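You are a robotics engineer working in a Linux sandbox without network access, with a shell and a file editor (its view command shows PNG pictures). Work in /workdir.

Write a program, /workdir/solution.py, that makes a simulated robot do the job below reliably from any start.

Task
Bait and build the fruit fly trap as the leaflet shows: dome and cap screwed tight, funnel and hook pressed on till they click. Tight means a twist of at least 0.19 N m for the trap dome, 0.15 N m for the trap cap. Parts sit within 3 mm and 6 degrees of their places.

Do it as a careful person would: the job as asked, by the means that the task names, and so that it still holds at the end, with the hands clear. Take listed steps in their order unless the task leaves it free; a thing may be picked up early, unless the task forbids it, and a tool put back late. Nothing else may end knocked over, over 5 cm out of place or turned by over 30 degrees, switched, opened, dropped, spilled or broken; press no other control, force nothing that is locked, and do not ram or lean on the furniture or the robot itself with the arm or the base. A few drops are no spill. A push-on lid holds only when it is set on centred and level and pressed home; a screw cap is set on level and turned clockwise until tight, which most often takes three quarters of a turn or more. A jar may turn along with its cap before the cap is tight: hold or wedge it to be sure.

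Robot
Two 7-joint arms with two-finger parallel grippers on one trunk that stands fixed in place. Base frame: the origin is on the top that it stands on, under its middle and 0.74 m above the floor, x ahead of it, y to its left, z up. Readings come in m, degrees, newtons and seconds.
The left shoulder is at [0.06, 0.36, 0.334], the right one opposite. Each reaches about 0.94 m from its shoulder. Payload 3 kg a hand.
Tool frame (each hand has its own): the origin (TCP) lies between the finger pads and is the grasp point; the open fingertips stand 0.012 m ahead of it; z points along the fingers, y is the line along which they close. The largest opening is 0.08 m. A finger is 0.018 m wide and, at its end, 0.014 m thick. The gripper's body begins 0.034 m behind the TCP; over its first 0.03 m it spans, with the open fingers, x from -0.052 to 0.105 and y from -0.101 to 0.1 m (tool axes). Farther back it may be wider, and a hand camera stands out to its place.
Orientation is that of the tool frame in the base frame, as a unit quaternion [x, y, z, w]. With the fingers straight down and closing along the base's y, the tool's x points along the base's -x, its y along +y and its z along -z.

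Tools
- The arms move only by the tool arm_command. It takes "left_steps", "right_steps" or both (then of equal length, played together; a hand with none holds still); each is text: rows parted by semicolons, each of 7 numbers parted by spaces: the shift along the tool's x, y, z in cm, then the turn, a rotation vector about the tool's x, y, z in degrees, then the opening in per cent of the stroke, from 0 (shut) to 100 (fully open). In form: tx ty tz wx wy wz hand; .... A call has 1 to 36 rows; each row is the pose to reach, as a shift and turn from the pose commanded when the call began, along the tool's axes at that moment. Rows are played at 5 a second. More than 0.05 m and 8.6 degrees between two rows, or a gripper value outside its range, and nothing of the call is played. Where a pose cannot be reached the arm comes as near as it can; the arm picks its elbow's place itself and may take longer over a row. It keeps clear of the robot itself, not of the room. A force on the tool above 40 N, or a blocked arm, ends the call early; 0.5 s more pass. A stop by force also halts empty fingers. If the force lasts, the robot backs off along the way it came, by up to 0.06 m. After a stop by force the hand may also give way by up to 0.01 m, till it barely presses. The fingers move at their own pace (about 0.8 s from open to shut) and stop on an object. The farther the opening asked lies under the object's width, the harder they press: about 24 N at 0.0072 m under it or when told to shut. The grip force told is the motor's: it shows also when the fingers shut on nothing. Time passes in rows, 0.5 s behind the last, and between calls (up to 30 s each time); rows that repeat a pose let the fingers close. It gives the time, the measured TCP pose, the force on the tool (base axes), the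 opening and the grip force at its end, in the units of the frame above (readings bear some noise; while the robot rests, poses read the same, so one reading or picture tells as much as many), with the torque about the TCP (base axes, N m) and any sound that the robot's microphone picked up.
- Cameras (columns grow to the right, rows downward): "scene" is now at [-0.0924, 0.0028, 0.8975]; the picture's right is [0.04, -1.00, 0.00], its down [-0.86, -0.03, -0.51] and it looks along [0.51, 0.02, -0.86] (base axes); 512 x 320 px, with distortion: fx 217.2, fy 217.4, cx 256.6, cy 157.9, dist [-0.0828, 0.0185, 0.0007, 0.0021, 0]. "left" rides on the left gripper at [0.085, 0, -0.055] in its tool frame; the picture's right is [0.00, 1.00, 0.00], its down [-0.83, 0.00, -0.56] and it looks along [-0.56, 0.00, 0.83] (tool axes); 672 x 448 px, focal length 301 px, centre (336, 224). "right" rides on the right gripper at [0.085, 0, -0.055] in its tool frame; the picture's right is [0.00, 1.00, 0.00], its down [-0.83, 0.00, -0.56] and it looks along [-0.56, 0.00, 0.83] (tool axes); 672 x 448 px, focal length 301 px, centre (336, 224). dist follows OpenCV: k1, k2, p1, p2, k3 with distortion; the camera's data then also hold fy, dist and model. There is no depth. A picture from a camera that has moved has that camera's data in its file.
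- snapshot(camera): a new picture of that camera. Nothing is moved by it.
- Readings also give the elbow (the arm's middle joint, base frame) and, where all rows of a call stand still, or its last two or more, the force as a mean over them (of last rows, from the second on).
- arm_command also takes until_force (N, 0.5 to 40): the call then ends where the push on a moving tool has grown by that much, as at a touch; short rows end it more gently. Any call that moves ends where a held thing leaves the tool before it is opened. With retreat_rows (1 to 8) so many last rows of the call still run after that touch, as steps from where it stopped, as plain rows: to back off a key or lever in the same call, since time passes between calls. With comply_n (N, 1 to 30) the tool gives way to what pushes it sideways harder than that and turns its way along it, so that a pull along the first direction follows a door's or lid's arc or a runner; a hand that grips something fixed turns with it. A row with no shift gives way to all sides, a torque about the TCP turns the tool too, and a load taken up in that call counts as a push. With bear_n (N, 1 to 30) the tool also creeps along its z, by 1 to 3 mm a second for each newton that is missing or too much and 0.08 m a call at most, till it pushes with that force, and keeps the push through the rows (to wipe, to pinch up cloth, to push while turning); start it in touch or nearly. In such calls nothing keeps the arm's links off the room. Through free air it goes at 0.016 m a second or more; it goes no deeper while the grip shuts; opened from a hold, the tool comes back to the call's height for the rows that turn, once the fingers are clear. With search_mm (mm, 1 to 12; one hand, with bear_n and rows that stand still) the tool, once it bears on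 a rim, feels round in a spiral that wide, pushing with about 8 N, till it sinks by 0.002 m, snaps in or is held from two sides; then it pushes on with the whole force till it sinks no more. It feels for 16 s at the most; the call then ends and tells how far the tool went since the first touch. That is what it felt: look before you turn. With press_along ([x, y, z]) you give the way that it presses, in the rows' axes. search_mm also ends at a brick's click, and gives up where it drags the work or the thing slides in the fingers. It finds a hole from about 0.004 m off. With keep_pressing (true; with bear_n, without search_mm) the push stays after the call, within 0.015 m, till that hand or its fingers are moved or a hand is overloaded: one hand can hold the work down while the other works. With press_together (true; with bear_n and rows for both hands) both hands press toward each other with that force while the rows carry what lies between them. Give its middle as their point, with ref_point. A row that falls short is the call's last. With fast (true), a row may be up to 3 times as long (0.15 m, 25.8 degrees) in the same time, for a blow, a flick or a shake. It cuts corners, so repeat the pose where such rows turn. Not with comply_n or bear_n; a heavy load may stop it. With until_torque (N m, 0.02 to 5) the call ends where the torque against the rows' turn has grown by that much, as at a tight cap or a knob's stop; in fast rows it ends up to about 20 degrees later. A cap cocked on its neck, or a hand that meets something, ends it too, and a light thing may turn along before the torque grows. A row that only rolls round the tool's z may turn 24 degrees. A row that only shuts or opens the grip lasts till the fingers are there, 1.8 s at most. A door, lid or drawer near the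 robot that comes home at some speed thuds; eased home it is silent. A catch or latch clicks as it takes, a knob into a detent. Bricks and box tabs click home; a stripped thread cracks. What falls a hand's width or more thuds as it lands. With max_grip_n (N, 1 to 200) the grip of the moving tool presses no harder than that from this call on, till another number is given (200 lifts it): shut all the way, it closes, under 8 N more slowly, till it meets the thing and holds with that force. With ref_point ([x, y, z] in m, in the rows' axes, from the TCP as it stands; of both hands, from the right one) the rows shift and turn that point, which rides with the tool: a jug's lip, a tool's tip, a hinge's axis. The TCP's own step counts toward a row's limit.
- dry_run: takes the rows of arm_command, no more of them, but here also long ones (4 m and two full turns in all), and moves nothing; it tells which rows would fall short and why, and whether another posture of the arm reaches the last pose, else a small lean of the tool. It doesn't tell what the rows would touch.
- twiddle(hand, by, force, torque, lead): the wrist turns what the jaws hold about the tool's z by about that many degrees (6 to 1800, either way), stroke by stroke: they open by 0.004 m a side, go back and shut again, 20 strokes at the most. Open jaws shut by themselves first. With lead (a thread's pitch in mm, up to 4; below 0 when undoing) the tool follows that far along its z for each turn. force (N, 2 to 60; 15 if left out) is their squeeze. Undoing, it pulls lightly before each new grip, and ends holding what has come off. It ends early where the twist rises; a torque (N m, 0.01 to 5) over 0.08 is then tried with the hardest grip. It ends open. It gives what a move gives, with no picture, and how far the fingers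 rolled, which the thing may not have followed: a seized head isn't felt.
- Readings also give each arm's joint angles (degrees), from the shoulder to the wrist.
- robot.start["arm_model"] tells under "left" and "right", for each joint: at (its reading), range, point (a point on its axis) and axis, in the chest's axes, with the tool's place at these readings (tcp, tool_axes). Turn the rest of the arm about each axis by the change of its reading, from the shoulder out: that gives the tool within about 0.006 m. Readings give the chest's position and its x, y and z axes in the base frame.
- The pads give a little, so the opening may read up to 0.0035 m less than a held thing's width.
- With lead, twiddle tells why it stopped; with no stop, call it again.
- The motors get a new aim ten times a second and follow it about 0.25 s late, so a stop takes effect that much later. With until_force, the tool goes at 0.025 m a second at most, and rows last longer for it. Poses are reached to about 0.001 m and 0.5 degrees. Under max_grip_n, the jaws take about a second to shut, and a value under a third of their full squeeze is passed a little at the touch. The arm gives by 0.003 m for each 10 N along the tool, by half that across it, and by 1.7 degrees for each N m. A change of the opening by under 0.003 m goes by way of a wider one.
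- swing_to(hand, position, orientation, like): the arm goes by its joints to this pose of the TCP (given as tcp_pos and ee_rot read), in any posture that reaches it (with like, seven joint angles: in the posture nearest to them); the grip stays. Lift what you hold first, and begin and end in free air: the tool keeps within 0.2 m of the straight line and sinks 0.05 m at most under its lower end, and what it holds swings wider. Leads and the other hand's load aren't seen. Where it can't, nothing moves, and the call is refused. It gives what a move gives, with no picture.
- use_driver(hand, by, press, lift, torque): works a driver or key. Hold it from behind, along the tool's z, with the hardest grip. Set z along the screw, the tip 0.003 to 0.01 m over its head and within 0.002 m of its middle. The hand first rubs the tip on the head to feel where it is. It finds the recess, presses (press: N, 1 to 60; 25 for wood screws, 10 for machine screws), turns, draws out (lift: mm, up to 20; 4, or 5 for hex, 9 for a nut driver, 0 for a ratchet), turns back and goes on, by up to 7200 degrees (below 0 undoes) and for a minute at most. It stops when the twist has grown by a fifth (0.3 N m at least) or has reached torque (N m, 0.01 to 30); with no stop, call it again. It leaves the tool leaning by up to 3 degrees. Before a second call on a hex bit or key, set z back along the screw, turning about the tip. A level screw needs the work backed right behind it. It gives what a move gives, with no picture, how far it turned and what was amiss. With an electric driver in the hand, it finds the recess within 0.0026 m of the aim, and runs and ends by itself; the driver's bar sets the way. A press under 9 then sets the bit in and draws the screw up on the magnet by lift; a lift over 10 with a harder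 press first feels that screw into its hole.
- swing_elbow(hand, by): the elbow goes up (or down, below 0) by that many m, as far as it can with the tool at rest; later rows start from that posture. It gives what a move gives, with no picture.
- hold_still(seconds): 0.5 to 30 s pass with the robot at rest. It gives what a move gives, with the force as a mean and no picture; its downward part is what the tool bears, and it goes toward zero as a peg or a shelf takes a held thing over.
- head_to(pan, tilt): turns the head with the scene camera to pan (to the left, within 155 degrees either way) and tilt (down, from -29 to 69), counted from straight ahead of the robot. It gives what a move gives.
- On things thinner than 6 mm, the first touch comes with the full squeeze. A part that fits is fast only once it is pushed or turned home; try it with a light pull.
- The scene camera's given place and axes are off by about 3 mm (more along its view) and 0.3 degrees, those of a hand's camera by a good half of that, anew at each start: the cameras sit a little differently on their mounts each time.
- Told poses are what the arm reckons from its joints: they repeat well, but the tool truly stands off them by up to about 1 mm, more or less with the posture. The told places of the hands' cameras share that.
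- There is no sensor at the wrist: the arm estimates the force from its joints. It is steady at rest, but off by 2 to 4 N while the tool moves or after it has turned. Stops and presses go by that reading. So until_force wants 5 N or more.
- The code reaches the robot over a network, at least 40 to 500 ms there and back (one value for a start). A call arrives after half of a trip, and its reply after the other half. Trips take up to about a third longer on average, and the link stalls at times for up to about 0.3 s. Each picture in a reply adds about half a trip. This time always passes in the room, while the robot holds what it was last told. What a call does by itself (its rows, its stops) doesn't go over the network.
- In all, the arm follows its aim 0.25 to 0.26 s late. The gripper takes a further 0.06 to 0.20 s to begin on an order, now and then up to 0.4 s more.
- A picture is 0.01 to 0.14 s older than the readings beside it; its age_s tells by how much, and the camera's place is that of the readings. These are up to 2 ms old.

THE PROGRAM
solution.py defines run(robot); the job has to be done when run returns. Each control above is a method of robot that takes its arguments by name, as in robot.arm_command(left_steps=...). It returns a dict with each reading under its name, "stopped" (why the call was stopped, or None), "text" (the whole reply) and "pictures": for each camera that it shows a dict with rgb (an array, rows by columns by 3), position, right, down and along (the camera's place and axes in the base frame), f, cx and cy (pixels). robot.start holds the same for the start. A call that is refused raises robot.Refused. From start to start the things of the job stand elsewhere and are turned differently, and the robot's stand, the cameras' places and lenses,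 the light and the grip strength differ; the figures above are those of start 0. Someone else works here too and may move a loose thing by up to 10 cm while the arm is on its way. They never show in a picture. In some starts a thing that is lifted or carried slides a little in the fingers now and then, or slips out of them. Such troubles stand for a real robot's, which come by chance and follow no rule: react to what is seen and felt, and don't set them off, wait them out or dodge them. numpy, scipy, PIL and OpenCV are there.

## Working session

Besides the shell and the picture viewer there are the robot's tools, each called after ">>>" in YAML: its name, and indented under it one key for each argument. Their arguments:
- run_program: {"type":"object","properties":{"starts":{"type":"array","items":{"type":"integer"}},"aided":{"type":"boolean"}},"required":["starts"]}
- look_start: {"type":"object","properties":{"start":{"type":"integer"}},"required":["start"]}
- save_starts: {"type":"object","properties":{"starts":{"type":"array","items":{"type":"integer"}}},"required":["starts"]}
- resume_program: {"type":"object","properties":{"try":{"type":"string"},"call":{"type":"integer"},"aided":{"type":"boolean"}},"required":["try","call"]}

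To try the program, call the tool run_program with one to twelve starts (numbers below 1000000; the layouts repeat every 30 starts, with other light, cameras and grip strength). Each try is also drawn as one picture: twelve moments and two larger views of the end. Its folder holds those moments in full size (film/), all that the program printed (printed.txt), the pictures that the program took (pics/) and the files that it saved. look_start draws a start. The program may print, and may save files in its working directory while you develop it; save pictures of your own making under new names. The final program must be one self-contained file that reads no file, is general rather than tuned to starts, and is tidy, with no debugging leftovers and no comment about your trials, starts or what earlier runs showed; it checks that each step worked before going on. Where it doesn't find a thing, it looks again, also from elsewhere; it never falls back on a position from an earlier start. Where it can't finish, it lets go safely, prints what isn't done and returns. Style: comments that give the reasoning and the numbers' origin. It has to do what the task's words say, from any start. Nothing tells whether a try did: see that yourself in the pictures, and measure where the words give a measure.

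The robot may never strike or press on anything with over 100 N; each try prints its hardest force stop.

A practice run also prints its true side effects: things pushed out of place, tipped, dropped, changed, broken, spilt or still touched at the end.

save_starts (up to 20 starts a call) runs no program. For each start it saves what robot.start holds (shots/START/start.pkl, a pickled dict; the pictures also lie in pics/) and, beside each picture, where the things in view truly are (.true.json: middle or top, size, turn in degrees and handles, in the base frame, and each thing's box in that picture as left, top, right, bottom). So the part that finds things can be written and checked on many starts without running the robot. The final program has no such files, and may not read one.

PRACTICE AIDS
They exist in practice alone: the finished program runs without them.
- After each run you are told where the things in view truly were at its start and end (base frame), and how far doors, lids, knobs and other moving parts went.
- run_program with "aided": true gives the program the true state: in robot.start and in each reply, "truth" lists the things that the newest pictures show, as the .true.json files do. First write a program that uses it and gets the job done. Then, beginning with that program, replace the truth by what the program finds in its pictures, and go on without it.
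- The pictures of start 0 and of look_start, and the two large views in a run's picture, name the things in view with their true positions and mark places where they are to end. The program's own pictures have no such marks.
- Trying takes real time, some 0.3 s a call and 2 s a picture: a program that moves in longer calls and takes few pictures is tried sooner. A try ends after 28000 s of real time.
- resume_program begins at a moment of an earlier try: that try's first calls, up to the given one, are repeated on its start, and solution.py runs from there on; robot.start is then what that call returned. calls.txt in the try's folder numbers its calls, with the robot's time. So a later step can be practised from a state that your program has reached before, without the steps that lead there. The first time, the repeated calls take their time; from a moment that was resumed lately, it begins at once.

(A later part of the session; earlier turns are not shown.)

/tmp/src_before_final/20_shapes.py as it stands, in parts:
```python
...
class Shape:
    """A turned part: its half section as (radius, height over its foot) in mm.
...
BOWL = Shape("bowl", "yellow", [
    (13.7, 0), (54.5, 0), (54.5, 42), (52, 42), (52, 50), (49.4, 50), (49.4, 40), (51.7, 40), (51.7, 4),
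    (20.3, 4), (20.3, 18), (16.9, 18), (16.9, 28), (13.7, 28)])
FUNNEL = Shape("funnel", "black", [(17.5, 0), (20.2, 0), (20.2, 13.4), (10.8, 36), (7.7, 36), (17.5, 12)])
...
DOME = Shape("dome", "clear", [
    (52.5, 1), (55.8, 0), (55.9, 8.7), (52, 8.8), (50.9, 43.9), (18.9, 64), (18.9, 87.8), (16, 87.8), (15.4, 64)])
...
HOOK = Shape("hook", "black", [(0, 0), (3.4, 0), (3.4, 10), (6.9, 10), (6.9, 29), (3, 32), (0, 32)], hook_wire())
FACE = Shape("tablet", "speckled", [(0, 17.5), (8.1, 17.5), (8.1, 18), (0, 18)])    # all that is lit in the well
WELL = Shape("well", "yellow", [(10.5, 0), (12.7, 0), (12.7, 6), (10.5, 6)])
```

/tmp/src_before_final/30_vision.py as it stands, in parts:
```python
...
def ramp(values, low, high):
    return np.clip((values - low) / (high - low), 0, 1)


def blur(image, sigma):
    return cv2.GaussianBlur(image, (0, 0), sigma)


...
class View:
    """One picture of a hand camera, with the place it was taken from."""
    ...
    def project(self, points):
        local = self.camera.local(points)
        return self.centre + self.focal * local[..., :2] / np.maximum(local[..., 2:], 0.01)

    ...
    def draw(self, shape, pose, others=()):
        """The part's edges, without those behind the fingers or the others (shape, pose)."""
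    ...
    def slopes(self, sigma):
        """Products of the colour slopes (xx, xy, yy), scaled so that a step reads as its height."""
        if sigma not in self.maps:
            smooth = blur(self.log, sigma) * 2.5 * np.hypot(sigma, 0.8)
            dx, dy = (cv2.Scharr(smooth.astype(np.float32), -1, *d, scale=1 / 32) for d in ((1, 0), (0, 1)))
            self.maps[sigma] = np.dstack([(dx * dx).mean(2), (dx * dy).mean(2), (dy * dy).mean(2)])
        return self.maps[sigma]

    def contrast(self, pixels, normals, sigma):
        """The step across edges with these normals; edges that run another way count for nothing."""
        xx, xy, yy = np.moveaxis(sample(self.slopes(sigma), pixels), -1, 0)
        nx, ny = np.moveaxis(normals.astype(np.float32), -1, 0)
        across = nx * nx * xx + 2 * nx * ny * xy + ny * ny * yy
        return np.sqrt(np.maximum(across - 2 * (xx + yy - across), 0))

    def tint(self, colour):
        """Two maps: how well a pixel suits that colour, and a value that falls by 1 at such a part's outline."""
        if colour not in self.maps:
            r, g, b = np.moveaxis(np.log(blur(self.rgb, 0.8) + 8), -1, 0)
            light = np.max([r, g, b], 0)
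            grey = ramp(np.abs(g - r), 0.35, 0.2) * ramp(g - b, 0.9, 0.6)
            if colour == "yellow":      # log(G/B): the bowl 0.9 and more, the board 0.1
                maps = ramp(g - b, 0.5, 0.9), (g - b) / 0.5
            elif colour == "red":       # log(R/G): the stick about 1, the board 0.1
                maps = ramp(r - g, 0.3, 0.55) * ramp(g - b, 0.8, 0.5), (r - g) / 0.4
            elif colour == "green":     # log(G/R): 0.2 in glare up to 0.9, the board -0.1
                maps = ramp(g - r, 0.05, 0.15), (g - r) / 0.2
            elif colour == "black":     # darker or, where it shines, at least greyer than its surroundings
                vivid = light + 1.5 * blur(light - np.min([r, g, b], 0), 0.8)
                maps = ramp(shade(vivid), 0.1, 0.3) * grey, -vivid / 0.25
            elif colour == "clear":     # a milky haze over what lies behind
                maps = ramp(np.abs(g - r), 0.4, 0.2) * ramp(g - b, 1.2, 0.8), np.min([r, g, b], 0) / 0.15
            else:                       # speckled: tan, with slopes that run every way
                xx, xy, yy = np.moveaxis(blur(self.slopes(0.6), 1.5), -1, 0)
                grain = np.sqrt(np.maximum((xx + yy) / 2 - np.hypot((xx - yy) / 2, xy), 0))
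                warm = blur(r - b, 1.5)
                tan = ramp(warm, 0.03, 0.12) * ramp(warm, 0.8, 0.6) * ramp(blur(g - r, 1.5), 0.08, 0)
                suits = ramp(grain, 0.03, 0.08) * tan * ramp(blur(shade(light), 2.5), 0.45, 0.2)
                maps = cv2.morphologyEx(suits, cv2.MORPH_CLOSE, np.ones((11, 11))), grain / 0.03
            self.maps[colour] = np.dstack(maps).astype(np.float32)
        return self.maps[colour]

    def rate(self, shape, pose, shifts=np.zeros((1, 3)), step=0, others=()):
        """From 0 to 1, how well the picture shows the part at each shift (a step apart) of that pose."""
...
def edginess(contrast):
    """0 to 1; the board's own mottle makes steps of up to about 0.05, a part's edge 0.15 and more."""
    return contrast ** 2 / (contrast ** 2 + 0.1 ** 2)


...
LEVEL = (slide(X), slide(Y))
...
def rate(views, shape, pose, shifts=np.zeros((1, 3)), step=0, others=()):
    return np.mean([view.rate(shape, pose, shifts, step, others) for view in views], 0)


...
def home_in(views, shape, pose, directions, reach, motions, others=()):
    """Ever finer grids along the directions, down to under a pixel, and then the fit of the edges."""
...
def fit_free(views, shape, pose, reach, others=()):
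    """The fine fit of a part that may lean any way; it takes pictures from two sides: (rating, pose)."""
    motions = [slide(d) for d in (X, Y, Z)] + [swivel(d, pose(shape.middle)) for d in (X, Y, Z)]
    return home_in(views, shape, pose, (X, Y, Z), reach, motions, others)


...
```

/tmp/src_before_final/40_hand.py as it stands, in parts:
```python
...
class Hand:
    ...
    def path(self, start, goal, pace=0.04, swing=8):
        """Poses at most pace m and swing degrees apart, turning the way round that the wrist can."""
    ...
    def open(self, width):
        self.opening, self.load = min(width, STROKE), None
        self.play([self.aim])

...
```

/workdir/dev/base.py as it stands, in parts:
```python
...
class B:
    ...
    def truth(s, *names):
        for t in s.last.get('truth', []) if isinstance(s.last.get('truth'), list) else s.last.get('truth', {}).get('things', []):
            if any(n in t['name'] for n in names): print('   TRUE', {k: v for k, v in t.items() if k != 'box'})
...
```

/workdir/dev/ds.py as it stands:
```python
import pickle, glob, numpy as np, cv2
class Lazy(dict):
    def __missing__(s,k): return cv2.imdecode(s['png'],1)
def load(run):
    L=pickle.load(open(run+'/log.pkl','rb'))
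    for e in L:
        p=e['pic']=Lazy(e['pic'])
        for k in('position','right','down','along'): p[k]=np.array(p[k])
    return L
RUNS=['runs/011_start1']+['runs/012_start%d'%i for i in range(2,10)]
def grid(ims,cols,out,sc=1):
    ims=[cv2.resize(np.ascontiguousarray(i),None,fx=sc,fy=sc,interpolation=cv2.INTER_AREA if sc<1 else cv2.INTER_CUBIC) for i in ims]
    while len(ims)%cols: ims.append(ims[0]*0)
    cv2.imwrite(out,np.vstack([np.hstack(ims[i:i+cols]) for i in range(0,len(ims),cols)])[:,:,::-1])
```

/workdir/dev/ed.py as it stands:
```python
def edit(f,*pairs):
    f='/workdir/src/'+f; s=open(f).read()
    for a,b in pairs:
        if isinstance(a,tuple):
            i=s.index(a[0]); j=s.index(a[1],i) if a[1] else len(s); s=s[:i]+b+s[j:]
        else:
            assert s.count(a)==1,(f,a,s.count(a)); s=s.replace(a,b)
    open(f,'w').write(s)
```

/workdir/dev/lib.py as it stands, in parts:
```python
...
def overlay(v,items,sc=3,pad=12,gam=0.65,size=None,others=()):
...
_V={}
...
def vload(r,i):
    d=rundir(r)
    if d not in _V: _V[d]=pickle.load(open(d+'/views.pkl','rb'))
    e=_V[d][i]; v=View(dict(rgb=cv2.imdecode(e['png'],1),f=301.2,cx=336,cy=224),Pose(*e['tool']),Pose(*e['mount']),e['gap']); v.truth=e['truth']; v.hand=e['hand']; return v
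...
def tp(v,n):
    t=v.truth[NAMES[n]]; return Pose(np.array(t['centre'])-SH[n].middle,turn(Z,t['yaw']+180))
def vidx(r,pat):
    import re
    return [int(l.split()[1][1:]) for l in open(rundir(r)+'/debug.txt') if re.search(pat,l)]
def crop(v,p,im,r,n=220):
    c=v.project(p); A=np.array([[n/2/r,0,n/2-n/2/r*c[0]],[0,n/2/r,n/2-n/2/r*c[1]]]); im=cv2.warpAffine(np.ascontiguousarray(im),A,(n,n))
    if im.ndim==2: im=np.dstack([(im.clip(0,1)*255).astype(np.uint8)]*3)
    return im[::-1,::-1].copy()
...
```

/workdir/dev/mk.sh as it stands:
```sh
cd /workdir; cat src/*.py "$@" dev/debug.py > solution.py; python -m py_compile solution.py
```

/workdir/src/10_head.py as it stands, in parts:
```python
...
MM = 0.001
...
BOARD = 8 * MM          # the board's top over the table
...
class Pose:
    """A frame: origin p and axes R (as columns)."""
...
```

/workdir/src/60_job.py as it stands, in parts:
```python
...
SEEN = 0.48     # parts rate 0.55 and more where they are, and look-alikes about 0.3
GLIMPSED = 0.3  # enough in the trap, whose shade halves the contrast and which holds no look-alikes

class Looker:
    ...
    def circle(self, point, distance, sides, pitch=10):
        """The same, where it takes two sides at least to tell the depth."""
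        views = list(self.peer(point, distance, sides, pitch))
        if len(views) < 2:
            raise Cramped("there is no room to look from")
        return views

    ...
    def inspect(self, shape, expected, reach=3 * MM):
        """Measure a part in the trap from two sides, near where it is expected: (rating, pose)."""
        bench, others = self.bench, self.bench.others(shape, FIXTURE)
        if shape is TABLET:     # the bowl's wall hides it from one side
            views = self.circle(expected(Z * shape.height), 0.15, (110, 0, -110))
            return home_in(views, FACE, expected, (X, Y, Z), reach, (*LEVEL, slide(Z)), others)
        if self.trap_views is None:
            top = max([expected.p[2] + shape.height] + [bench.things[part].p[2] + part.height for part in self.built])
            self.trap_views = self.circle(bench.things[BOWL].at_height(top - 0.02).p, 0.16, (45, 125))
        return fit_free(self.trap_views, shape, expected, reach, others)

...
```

```bash
cd /workdir/dev; cat > /tmp/e.py <<'EOF'
from ed import edit
edit('20_shapes.py',
("""FACE = Shape("tablet", "speckled", [(0, 17.5), (8.1, 17.5), (8.1, 18), (0, 18)])    # all that is lit in the well
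""","""FACE = Shape("tablet", "speckled on yellow", [(0, 17), (8.8, 17), (8.8, 17.5), (0, 17.5)])  # its top, in the well
"""))
edit('30_vision.py',
("""    def tint(self, colour):
""","""    def grain(self):
        \"\"\"The slopes round each pixel along their weakest way: high on speckles, low on a plain edge.\"\"\"
        xx, xy, yy = np.moveaxis(blur(self.slopes(0.6), 1.5), -1, 0)
        return np.sqrt(np.maximum((xx + yy) / 2 - np.hypot((xx - yy) / 2, xy), 0))

    def tint(self, colour):
"""),
("""            else:                       # speckled: tan, with slopes that run every way
                xx, xy, yy = np.moveaxis(blur(self.slopes(0.6), 1.5), -1, 0)
                grain = np.sqrt(np.maximum((xx + yy) / 2 - np.hypot((xx - yy) / 2, xy), 0))
                warm = blur(r - b, 1.5)
""","""            elif colour == "speckled on yellow":    # even in shade the tablet's grain is over 0.12, its G/B under 0.4
                maps = ramp(self.grain(), 0.05, 0.1) * ramp(g - b, 0.8, 0.5), (b - g) / 0.5
            else:                       # speckled, and tan and light enough to tell it from the table's wood
                grain, warm = self.grain(), blur(r - b, 1.5)
"""))
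EOF
PYTHONPATH=.:$PYTHONPATH python /tmp/e.py; cat > margins.py <<'EOF'
import glob,re,sys,collections,numpy as np
D=collections.defaultdict(list)
for b in sys.argv[1:]:
    for f in glob.glob(f'/workdir/runs/{b}_*/debug.txt'):
        for l in open(f):
            w=l.split()
            if len(w)>5 and w[3] in('seated','over','at','held','guide','survey','measure'):
                m=re.search(r'ERR\[([^\]]*)\]',l); e=np.linalg.norm([float(x) for x in m[1].split()]) if m else 0
                if e<6: D[w[3],w[4]].append((float(w[5]),f.split('/')[-2][1:3]+':'+f.split('/')[-2][9:]+w[1]))
for k in sorted(D):
    v=sorted(D[k]); print(*k,len(v),'med %.2f'%v[len(v)//2][0],' '.join('%.2f(%s)'%x for x in v[:3]))
EOF
python margins.py 035 037 039 040 043
```

```text
at basket 41 med 0.79 0.74(37:70v35) 0.75(35:56v29) 0.75(37:69v25)
at cap 53 med 0.76 0.38(39:63v114) 0.43(39:63v121) 0.58(39:63v103)
at dome 70 med 0.51 0.34(40:88v28) 0.44(39:76v90) 0.44(40:91v30)
at funnel 55 med 0.64 0.49(35:56v6) 0.49(35:58v6) 0.49(37:65v6)
at hook 42 med 0.79 0.68(39:75v142) 0.70(37:69v45) 0.70(39:63v142)
at stick 41 med 0.79 0.70(37:64v30) 0.70(40:90v58) 0.70(40:92v30)
at tablet 53 med 0.72 0.56(39:75v44) 0.64(39:78v56) 0.64(40:91v21)
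guide basket 95 med 0.80 0.00(35:27v52) 0.77(35:59v38) 0.77(37:66v28)
guide bowl 201 med 0.82 0.00(35:26v23) 0.00(35:26v27) 0.00(35:27v33)
guide cap 42 med 0.82 0.77(37:73v54) 0.78(35:41v43) 0.78(37:65v43)
guide dome 95 med 0.68 0.55(40:77v36) 0.56(40:77v46) 0.59(35:26v31)
held basket 41 med 0.83 0.74(37:70v36) 0.78(40:89v26) 0.80(37:69v26)
held cap 42 med 0.77 0.70(37:66v36) 0.70(43:97v36) 0.72(37:64v36)
held dome 45 med 0.44 0.28(40:88v30) 0.33(40:88v29) 0.38(37:66v21)
held funnel 43 med 0.79 0.68(37:68v17) 0.72(35:29v7) 0.75(37:69v7)
held hook 41 med 0.81 0.68(40:92v47) 0.73(39:75v143) 0.74(40:79v46)
held stick 41 med 0.83 0.75(37:68v41) 0.77(37:64v31) 0.77(40:95v31)
held tablet 41 med 0.95 0.85(40:94v12) 0.88(37:68v22) 0.91(37:72v12)
measure cap 12 med 0.77 0.74(39:78v127) 0.76(39:74v131) 0.76(39:76v136)
measure dome 19 med 0.68 0.59(39:76v80) 0.61(39:63v71) 0.62(40:88v24)
measure funnel 17 med 0.74 0.64(40:90v13) 0.66(35:27v12) 0.66(37:68v12)
measure hook 42 med 0.75 0.70(35:56v45) 0.70(37:70v51) 0.70(40:87v49)
measure tablet 25 med 0.65 0.56(39:78v52) 0.62(39:63v43) 0.62(39:63v52)
over basket 41 med 0.83 0.75(37:66v24) 0.75(40:88v41) 0.76(39:63v90)
over cap 53 med 0.79 0.70(40:89v34) 0.71(37:66v34) 0.75(37:69v34)
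over dome 71 med 0.64 0.50(40:77v32) 0.56(40:89v19) 0.57(39:76v83)
over funnel 57 med 0.72 0.54(40:92v5) 0.55(35:56v5) 0.55(37:66v5)
over hook 42 med 0.77 0.58(39:75v141) 0.67(35:29v58) 0.68(40:91v54)
over stick 41 med 0.81 0.73(40:88v46) 0.75(37:66v29) 0.76(35:27v43)
over tablet 64 med 0.73 0.62(37:70v21) 0.62(40:90v38) 0.64(39:75v32)
seated basket 41 med 0.79 0.77(35:59v38) 0.77(37:66v28) 0.77(40:77v41)
seated cap 42 med 0.82 0.76(40:89v38) 0.78(40:93v42) 0.79(37:68v48)
seated dome 55 med 0.66 0.55(40:77v36) 0.57(35:26v27) 0.59(35:42v31)
seated funnel 42 med 0.51 0.37(37:69v9) 0.39(37:62v9) 0.39(37:70v9)
seated hook 41 med 0.74 0.65(40:88v77) 0.67(35:27v66) 0.67(40:92v49)
seated stick 41 med 0.95 0.82(40:93v37) 0.88(35:26v41) 0.89(35:56v37)
seated tablet 41 med 0.50 0.33(40:86v15) 0.35(39:74v69) 0.37(35:41v15)
survey basket 43 med 0.80 0.74(40:79v1) 0.76(37:66v1) 0.76(40:91v1)
survey cap 43 med 0.79 0.71(40:92v1) 0.74(35:57v1) 0.74(37:73v1)
survey dome 44 med 0.69 0.44(40:77v1) 0.46(39:77v1) 0.54(40:77v3)
survey funnel 43 med 0.98 0.94(40:87v1) 0.96(37:68v1) 0.97(35:61v1)
survey hook 43 med 0.78 0.73(35:29v1) 0.73(37:73v1) 0.73(40:94v1)
survey stick 42 med 0.88 0.82(37:73v1) 0.85(35:27v1) 0.85(35:57v1)
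survey tablet 43 med 0.83 0.71(35:58v1) 0.73(40:92v1) 0.75(37:63v1)
```

```bash
cd /workdir/dev; cat > /tmp/t.py <<'EOF'
from lib import *
ims=[]
for r in ('037_start69','037_start62','037_start70'):
    V=[vload(r,k) for k in (8,9)]
    b=Pose((*V[1].truth['trap bowl']['centre'][:2],BOARD)); O=[(BOWL,b)]
    q,p=fit_free(V,FUNNEL,b+Z*.018,.006,O); print(r,q,[v.rate(FUNNEL,p,others=O) for v in V])
    for v in V:
        P=p(FUNNEL.middle)
        ims+=[overlay(v,[(FUNNEL,p)],size=250,others=O),crop(v,P,v.tint('black')[...,0],55,250),crop(v,P,(v.tint('black')[...,1]+28)/14,55,250)]
grid(ims,6,'/tmp/a.png',1)
EOF
PYTHONPATH=.:$PYTHONPATH python /tmp/t.py
```

```text
037_start69 0.36553155914670366 [array([0.39]), array([0.34])]
037_start62 0.40039898144562813 [array([0.41]), array([0.39])]
037_start70 0.4104956730931507 [array([0.49]), array([0.33])]
```

View /tmp/a.png

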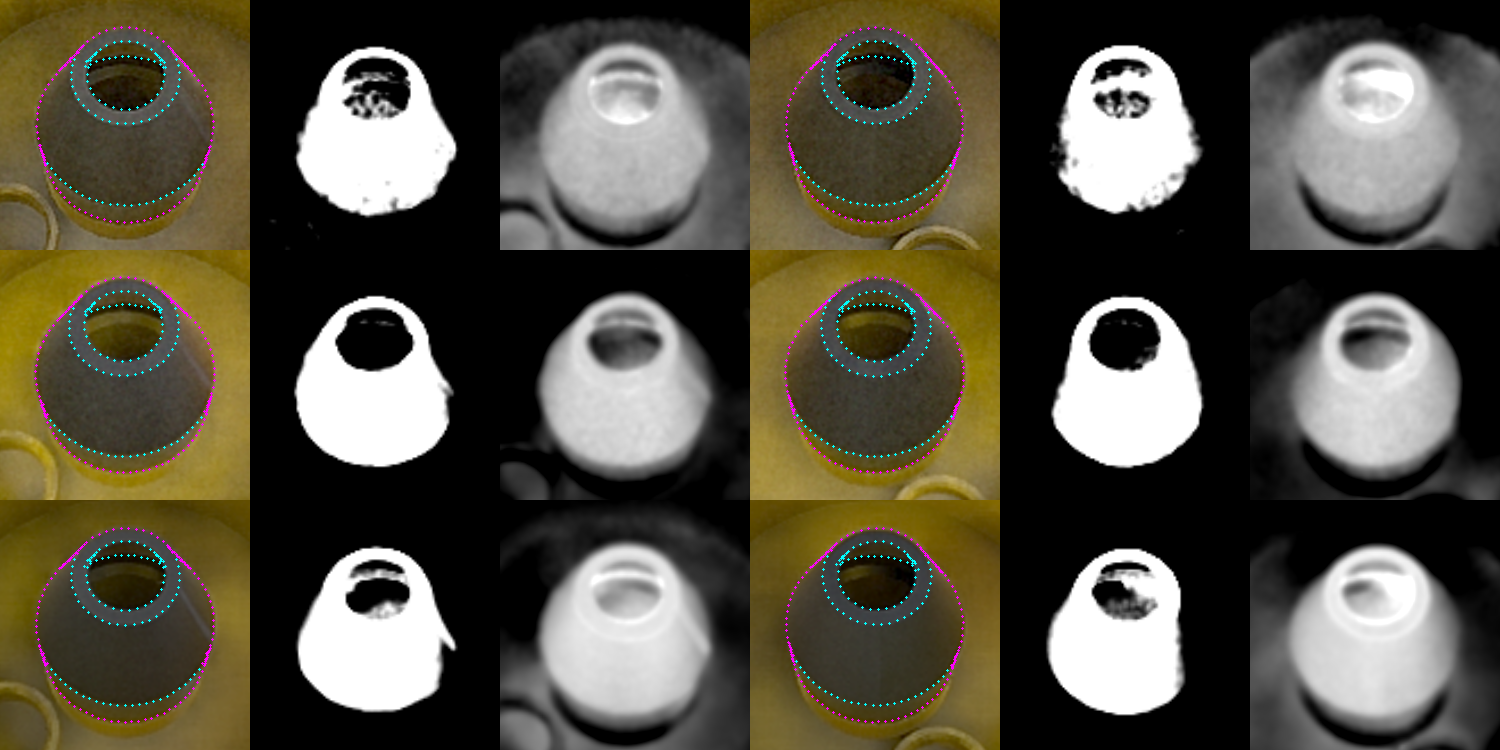

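```bash
cd /workdir/dev; cat > /tmp/t.py <<'EOF'
from lib import *
old=View.tint
def tint(self,colour):
    if colour.startswith('n') and colour not in self.maps:
        m=old(self,'black').copy(); k=int(colour[1:])
        m[...,0]=cv2.dilate(m[...,0],np.ones((k,k)))
        self.maps[colour]=m
    return old(self,colour)
View.tint=tint
S=[FUNNEL]+[Shape("funnel",c,FUNNEL.section/MM) for c in ('n9','n15')]
R=[]
for bt in ('035','037','040'):
  for d in sorted(glob.glob(f'/workdir/runs/{bt}_*')):
    r=os.path.basename(d)
    for i in vidx(r,' seated funnel'):
        V=[vload(r,k) for k in (i-1,i)]; v=V[-1]
        b=Pose((*v.truth['trap bowl']['centre'][:2],BOARD)); O=[(BOWL,b)]; t=np.array(v.truth['entry funnel']['centre'])
        N=[vload(r,k) for k in (3,4)]; o=[]
        for sh in S:
            q,p=fit_free(V,sh,b+Z*.018,.006,O); e=(p(sh.middle)-t)/MM
            qn,pn=fit_free(N,sh,b+Z*.018,.006,O)
            o+=[q,np.hypot(*e[:2]),e[2],p.tilt,qn]
        if o[1]<8: R.append(o)
        else: print(r,np.array(o))
    sys.modules['lib']._V.clear()
R=np.array(R)
for f in (np.min,np.median,np.max): print(f(R,0))
EOF
PYTHONPATH=.:$PYTHONPATH python /tmp/t.py
```

```text
040_start77 [  0.   106.8   15.29   3.96   0.     0.   114.64  22.04   0.33   0.     0.01 102.56  13.32   1.01   0.  ]
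[ 0.37  0.06 -0.82  0.46  0.    0.85  0.05 -0.75  0.45  0.    0.85  0.05 -0.75  0.45  0.  ]
[0.49 0.56 0.42 0.75 0.   0.89 0.56 0.45 0.78 0.   0.89 0.56 0.45 0.78 0.  ]
[0.68 1.13 1.47 1.08 0.   0.93 1.13 1.46 1.08 0.   0.93 1.13 1.46 1.08 0.  ]
```

```bash
cd /workdir/dev; cat > /tmp/e.py <<'EOF'
from ed import edit
edit('20_shapes.py',
("""FACE = Shape("tablet", "speckled on yellow", [(0, 17), (8.8, 17), (8.8, 17.5), (0, 17.5)])  # its top, in the well
""","""# What shows in the bowl: the funnel with other colours, the tablet's top, and the ring of its well.
CONE = Shape("funnel", "black on yellow", FUNNEL.section / MM)
FACE = Shape("tablet", "speckled on yellow", [(0, 17), (8.8, 17), (8.8, 17.5), (0, 17.5)])
"""))
edit('30_vision.py',
("""            elif colour == "clear": ""","""            elif colour == "black on yellow":       # its flanks mirror the bowl, some 4 pixels wide
                suits, value = cv2.split(self.tint("black"))
                maps = cv2.dilate(suits, np.ones((9, 9))), value
            elif colour == "clear": """))
edit('60_job.py',
("return fit_free(self.trap_views, shape, expected, reach, others)","return fit_free(self.trap_views, CONE if shape is FUNNEL else shape, expected, reach, others)"),
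("GLIMPSED = 0.3  # enough in the trap, whose shade halves the contrast and which holds no look-alikes","GLIMPSED = 0.3  # enough in the trap, which holds no look-alikes: an empty seat rates under 0.15"))
EOF
PYTHONPATH=.:$PYTHONPATH python /tmp/e.py; grep -E " (at|held|over) dome" ../runs/040_start88/debug.txt | cut -c1-170;  grep -E " (at|held|over) dome" ../runs/037_start66/debug.txt | cut -c1-170; cat > /tmp/t.py <<'EOF'
from lib import *
ims=[]
for r,k in (('040_start88',28),('040_start88',30),('037_start66',21)):
    v=vload(r,k); p=tp(v,'dome'); q,p=home_in([v],DOME,p,(X,Y),.002,LEVEL); print(q)
    P=p(DOME.middle)
    d=v.draw(DOME,p); px=v.project(d.points); e=edginess(v.contrast(px,d.normals,.6))
    im=(255*(v.rgb/255)**.65).astype(np.uint8).copy()
    im2=im.copy()
    for a,b in zip(px,e): cv2.circle(im2,(int(a[0]),int(a[1])),1,(int(255*(1-b)),int(255*b),0),-1)
    ims+=[crop(v,P,im,170,380),crop(v,P,im2,170,380),crop(v,P,v.tint('clear')[...,0],170,380)]
grid(ims,3,'/tmp/a.png',1)
EOF
PYTHONPATH=.:$PYTHONPATH python /tmp/t.py
```

```text
105 v19 189s over dome 0.64 [385.6 330.2   8. ] ERR[ 0.6  0.2 -0.1] yaw 0.00 pitch 0.00 67.80
111 v20 197s at dome 0.50 [385.1 329.8   8. ] ERR[ 0.1 -0.2 -0.1] [-0.5 -0.4  0. ]
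144 v27 279s over dome 0.57 [361.8 158.3  15. ] tilt 6 ERR[ 0.3 -0.1  0.6] ttilt 6 yaw 0.00 pitch 0.00 67.80
150 v28 287s at dome 0.34 [361.7 158.1  15. ] tilt 6 ERR[ 0.3 -0.2  0.6] ttilt 6 [-0.  -0.1  0. ]
154 v29 294s held dome 0.33 [343.9  39.4  75.4] ERR[-1.1  1.5  2.3] ttilt 4 [-1.1  0.5  0. ] [0.33, 0.32, 0.31]
161 v30 304s held dome 0.28 [344.1  39.5  84.4] ERR[-1.9  1.6  2.3] ttilt 4 [-0.7  0.2  0. ] [0.28, 0.31, 0.31]
192 v36 384s over dome 0.65 [401. 249.   8.] ERR[ 0.   0.  -0.1] yaw 0.00 pitch 0.00 67.80
198 v37 391s at dome 0.49 [400.9 249.    8. ] ERR[-0.1 -0.  -0.1] [-0.1 -0.1  0. ]
202 v38 399s held dome 0.41 [344.4  39.4  76.6] ERR[ 0.4 -0.3 -0.5] [ 0.1 -0.3  0. ] [0.41, 0.42, 0.42]
105 v19 176s over dome 0.58 [385.5 329.7   8. ] ERR[ 0.5 -0.3 -0.1] yaw 0.00 pitch 0.00 67.80
111 v20 184s at dome 0.48 [385.4 330.    8. ] ERR[ 0.4  0.  -0.1] [-0.1  0.3  0. ]
115 v21 192s held dome 0.38 [344.2  39.7  75.9] ERR[ 0.2 -0.3 -0.2] [ 0.1 -0.   0. ] [0.38, 0.39, 0.39]
0.19729715088460792
0.30195740935173526
0.3811011056849896
```

View /tmp/a.png

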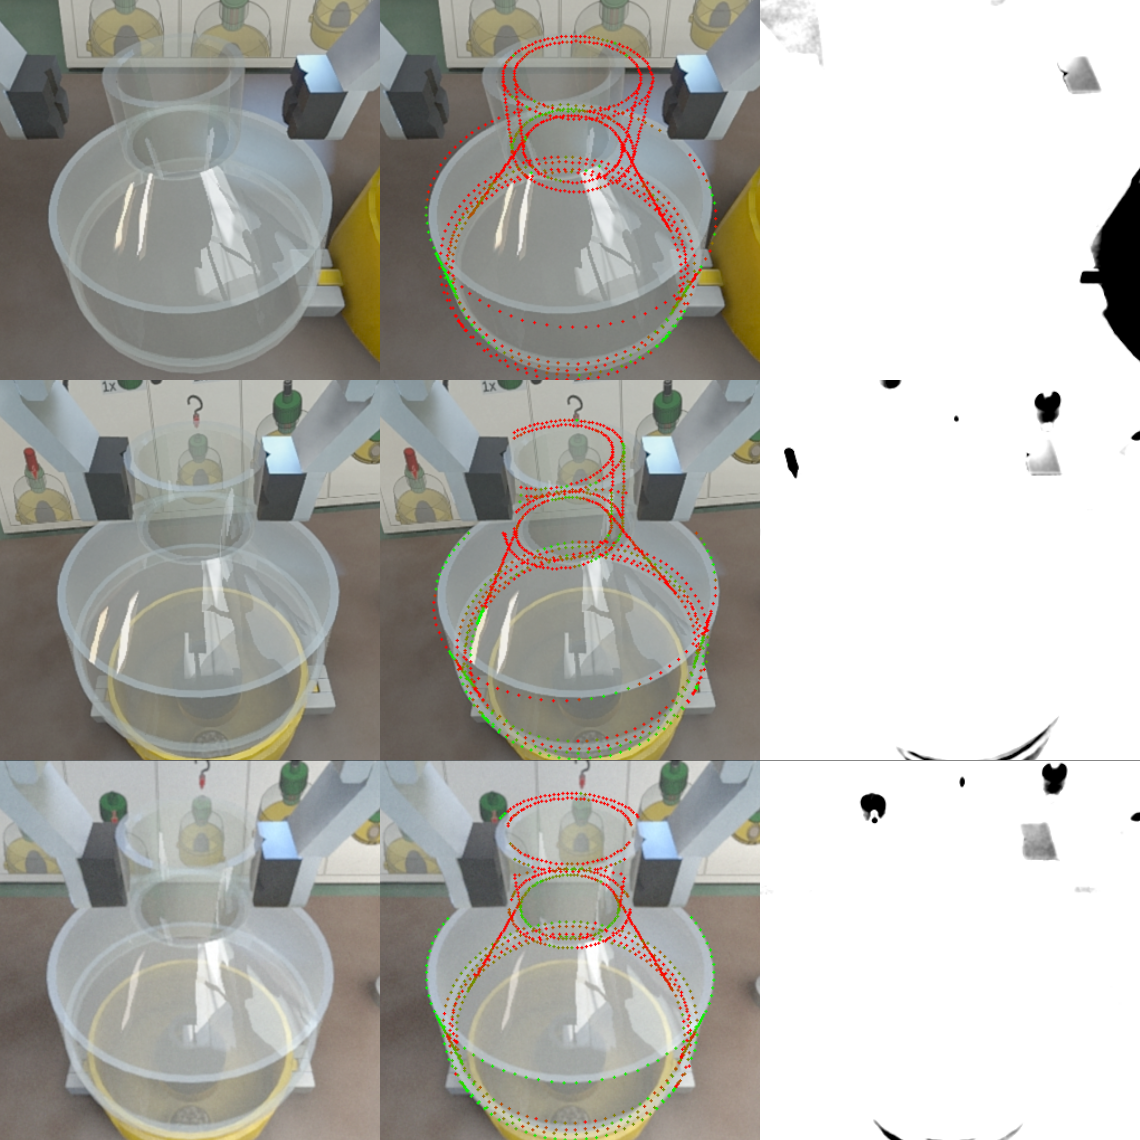

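```bash
cd /workdir; sh dev/mk.sh
```

```text
(no output)
```

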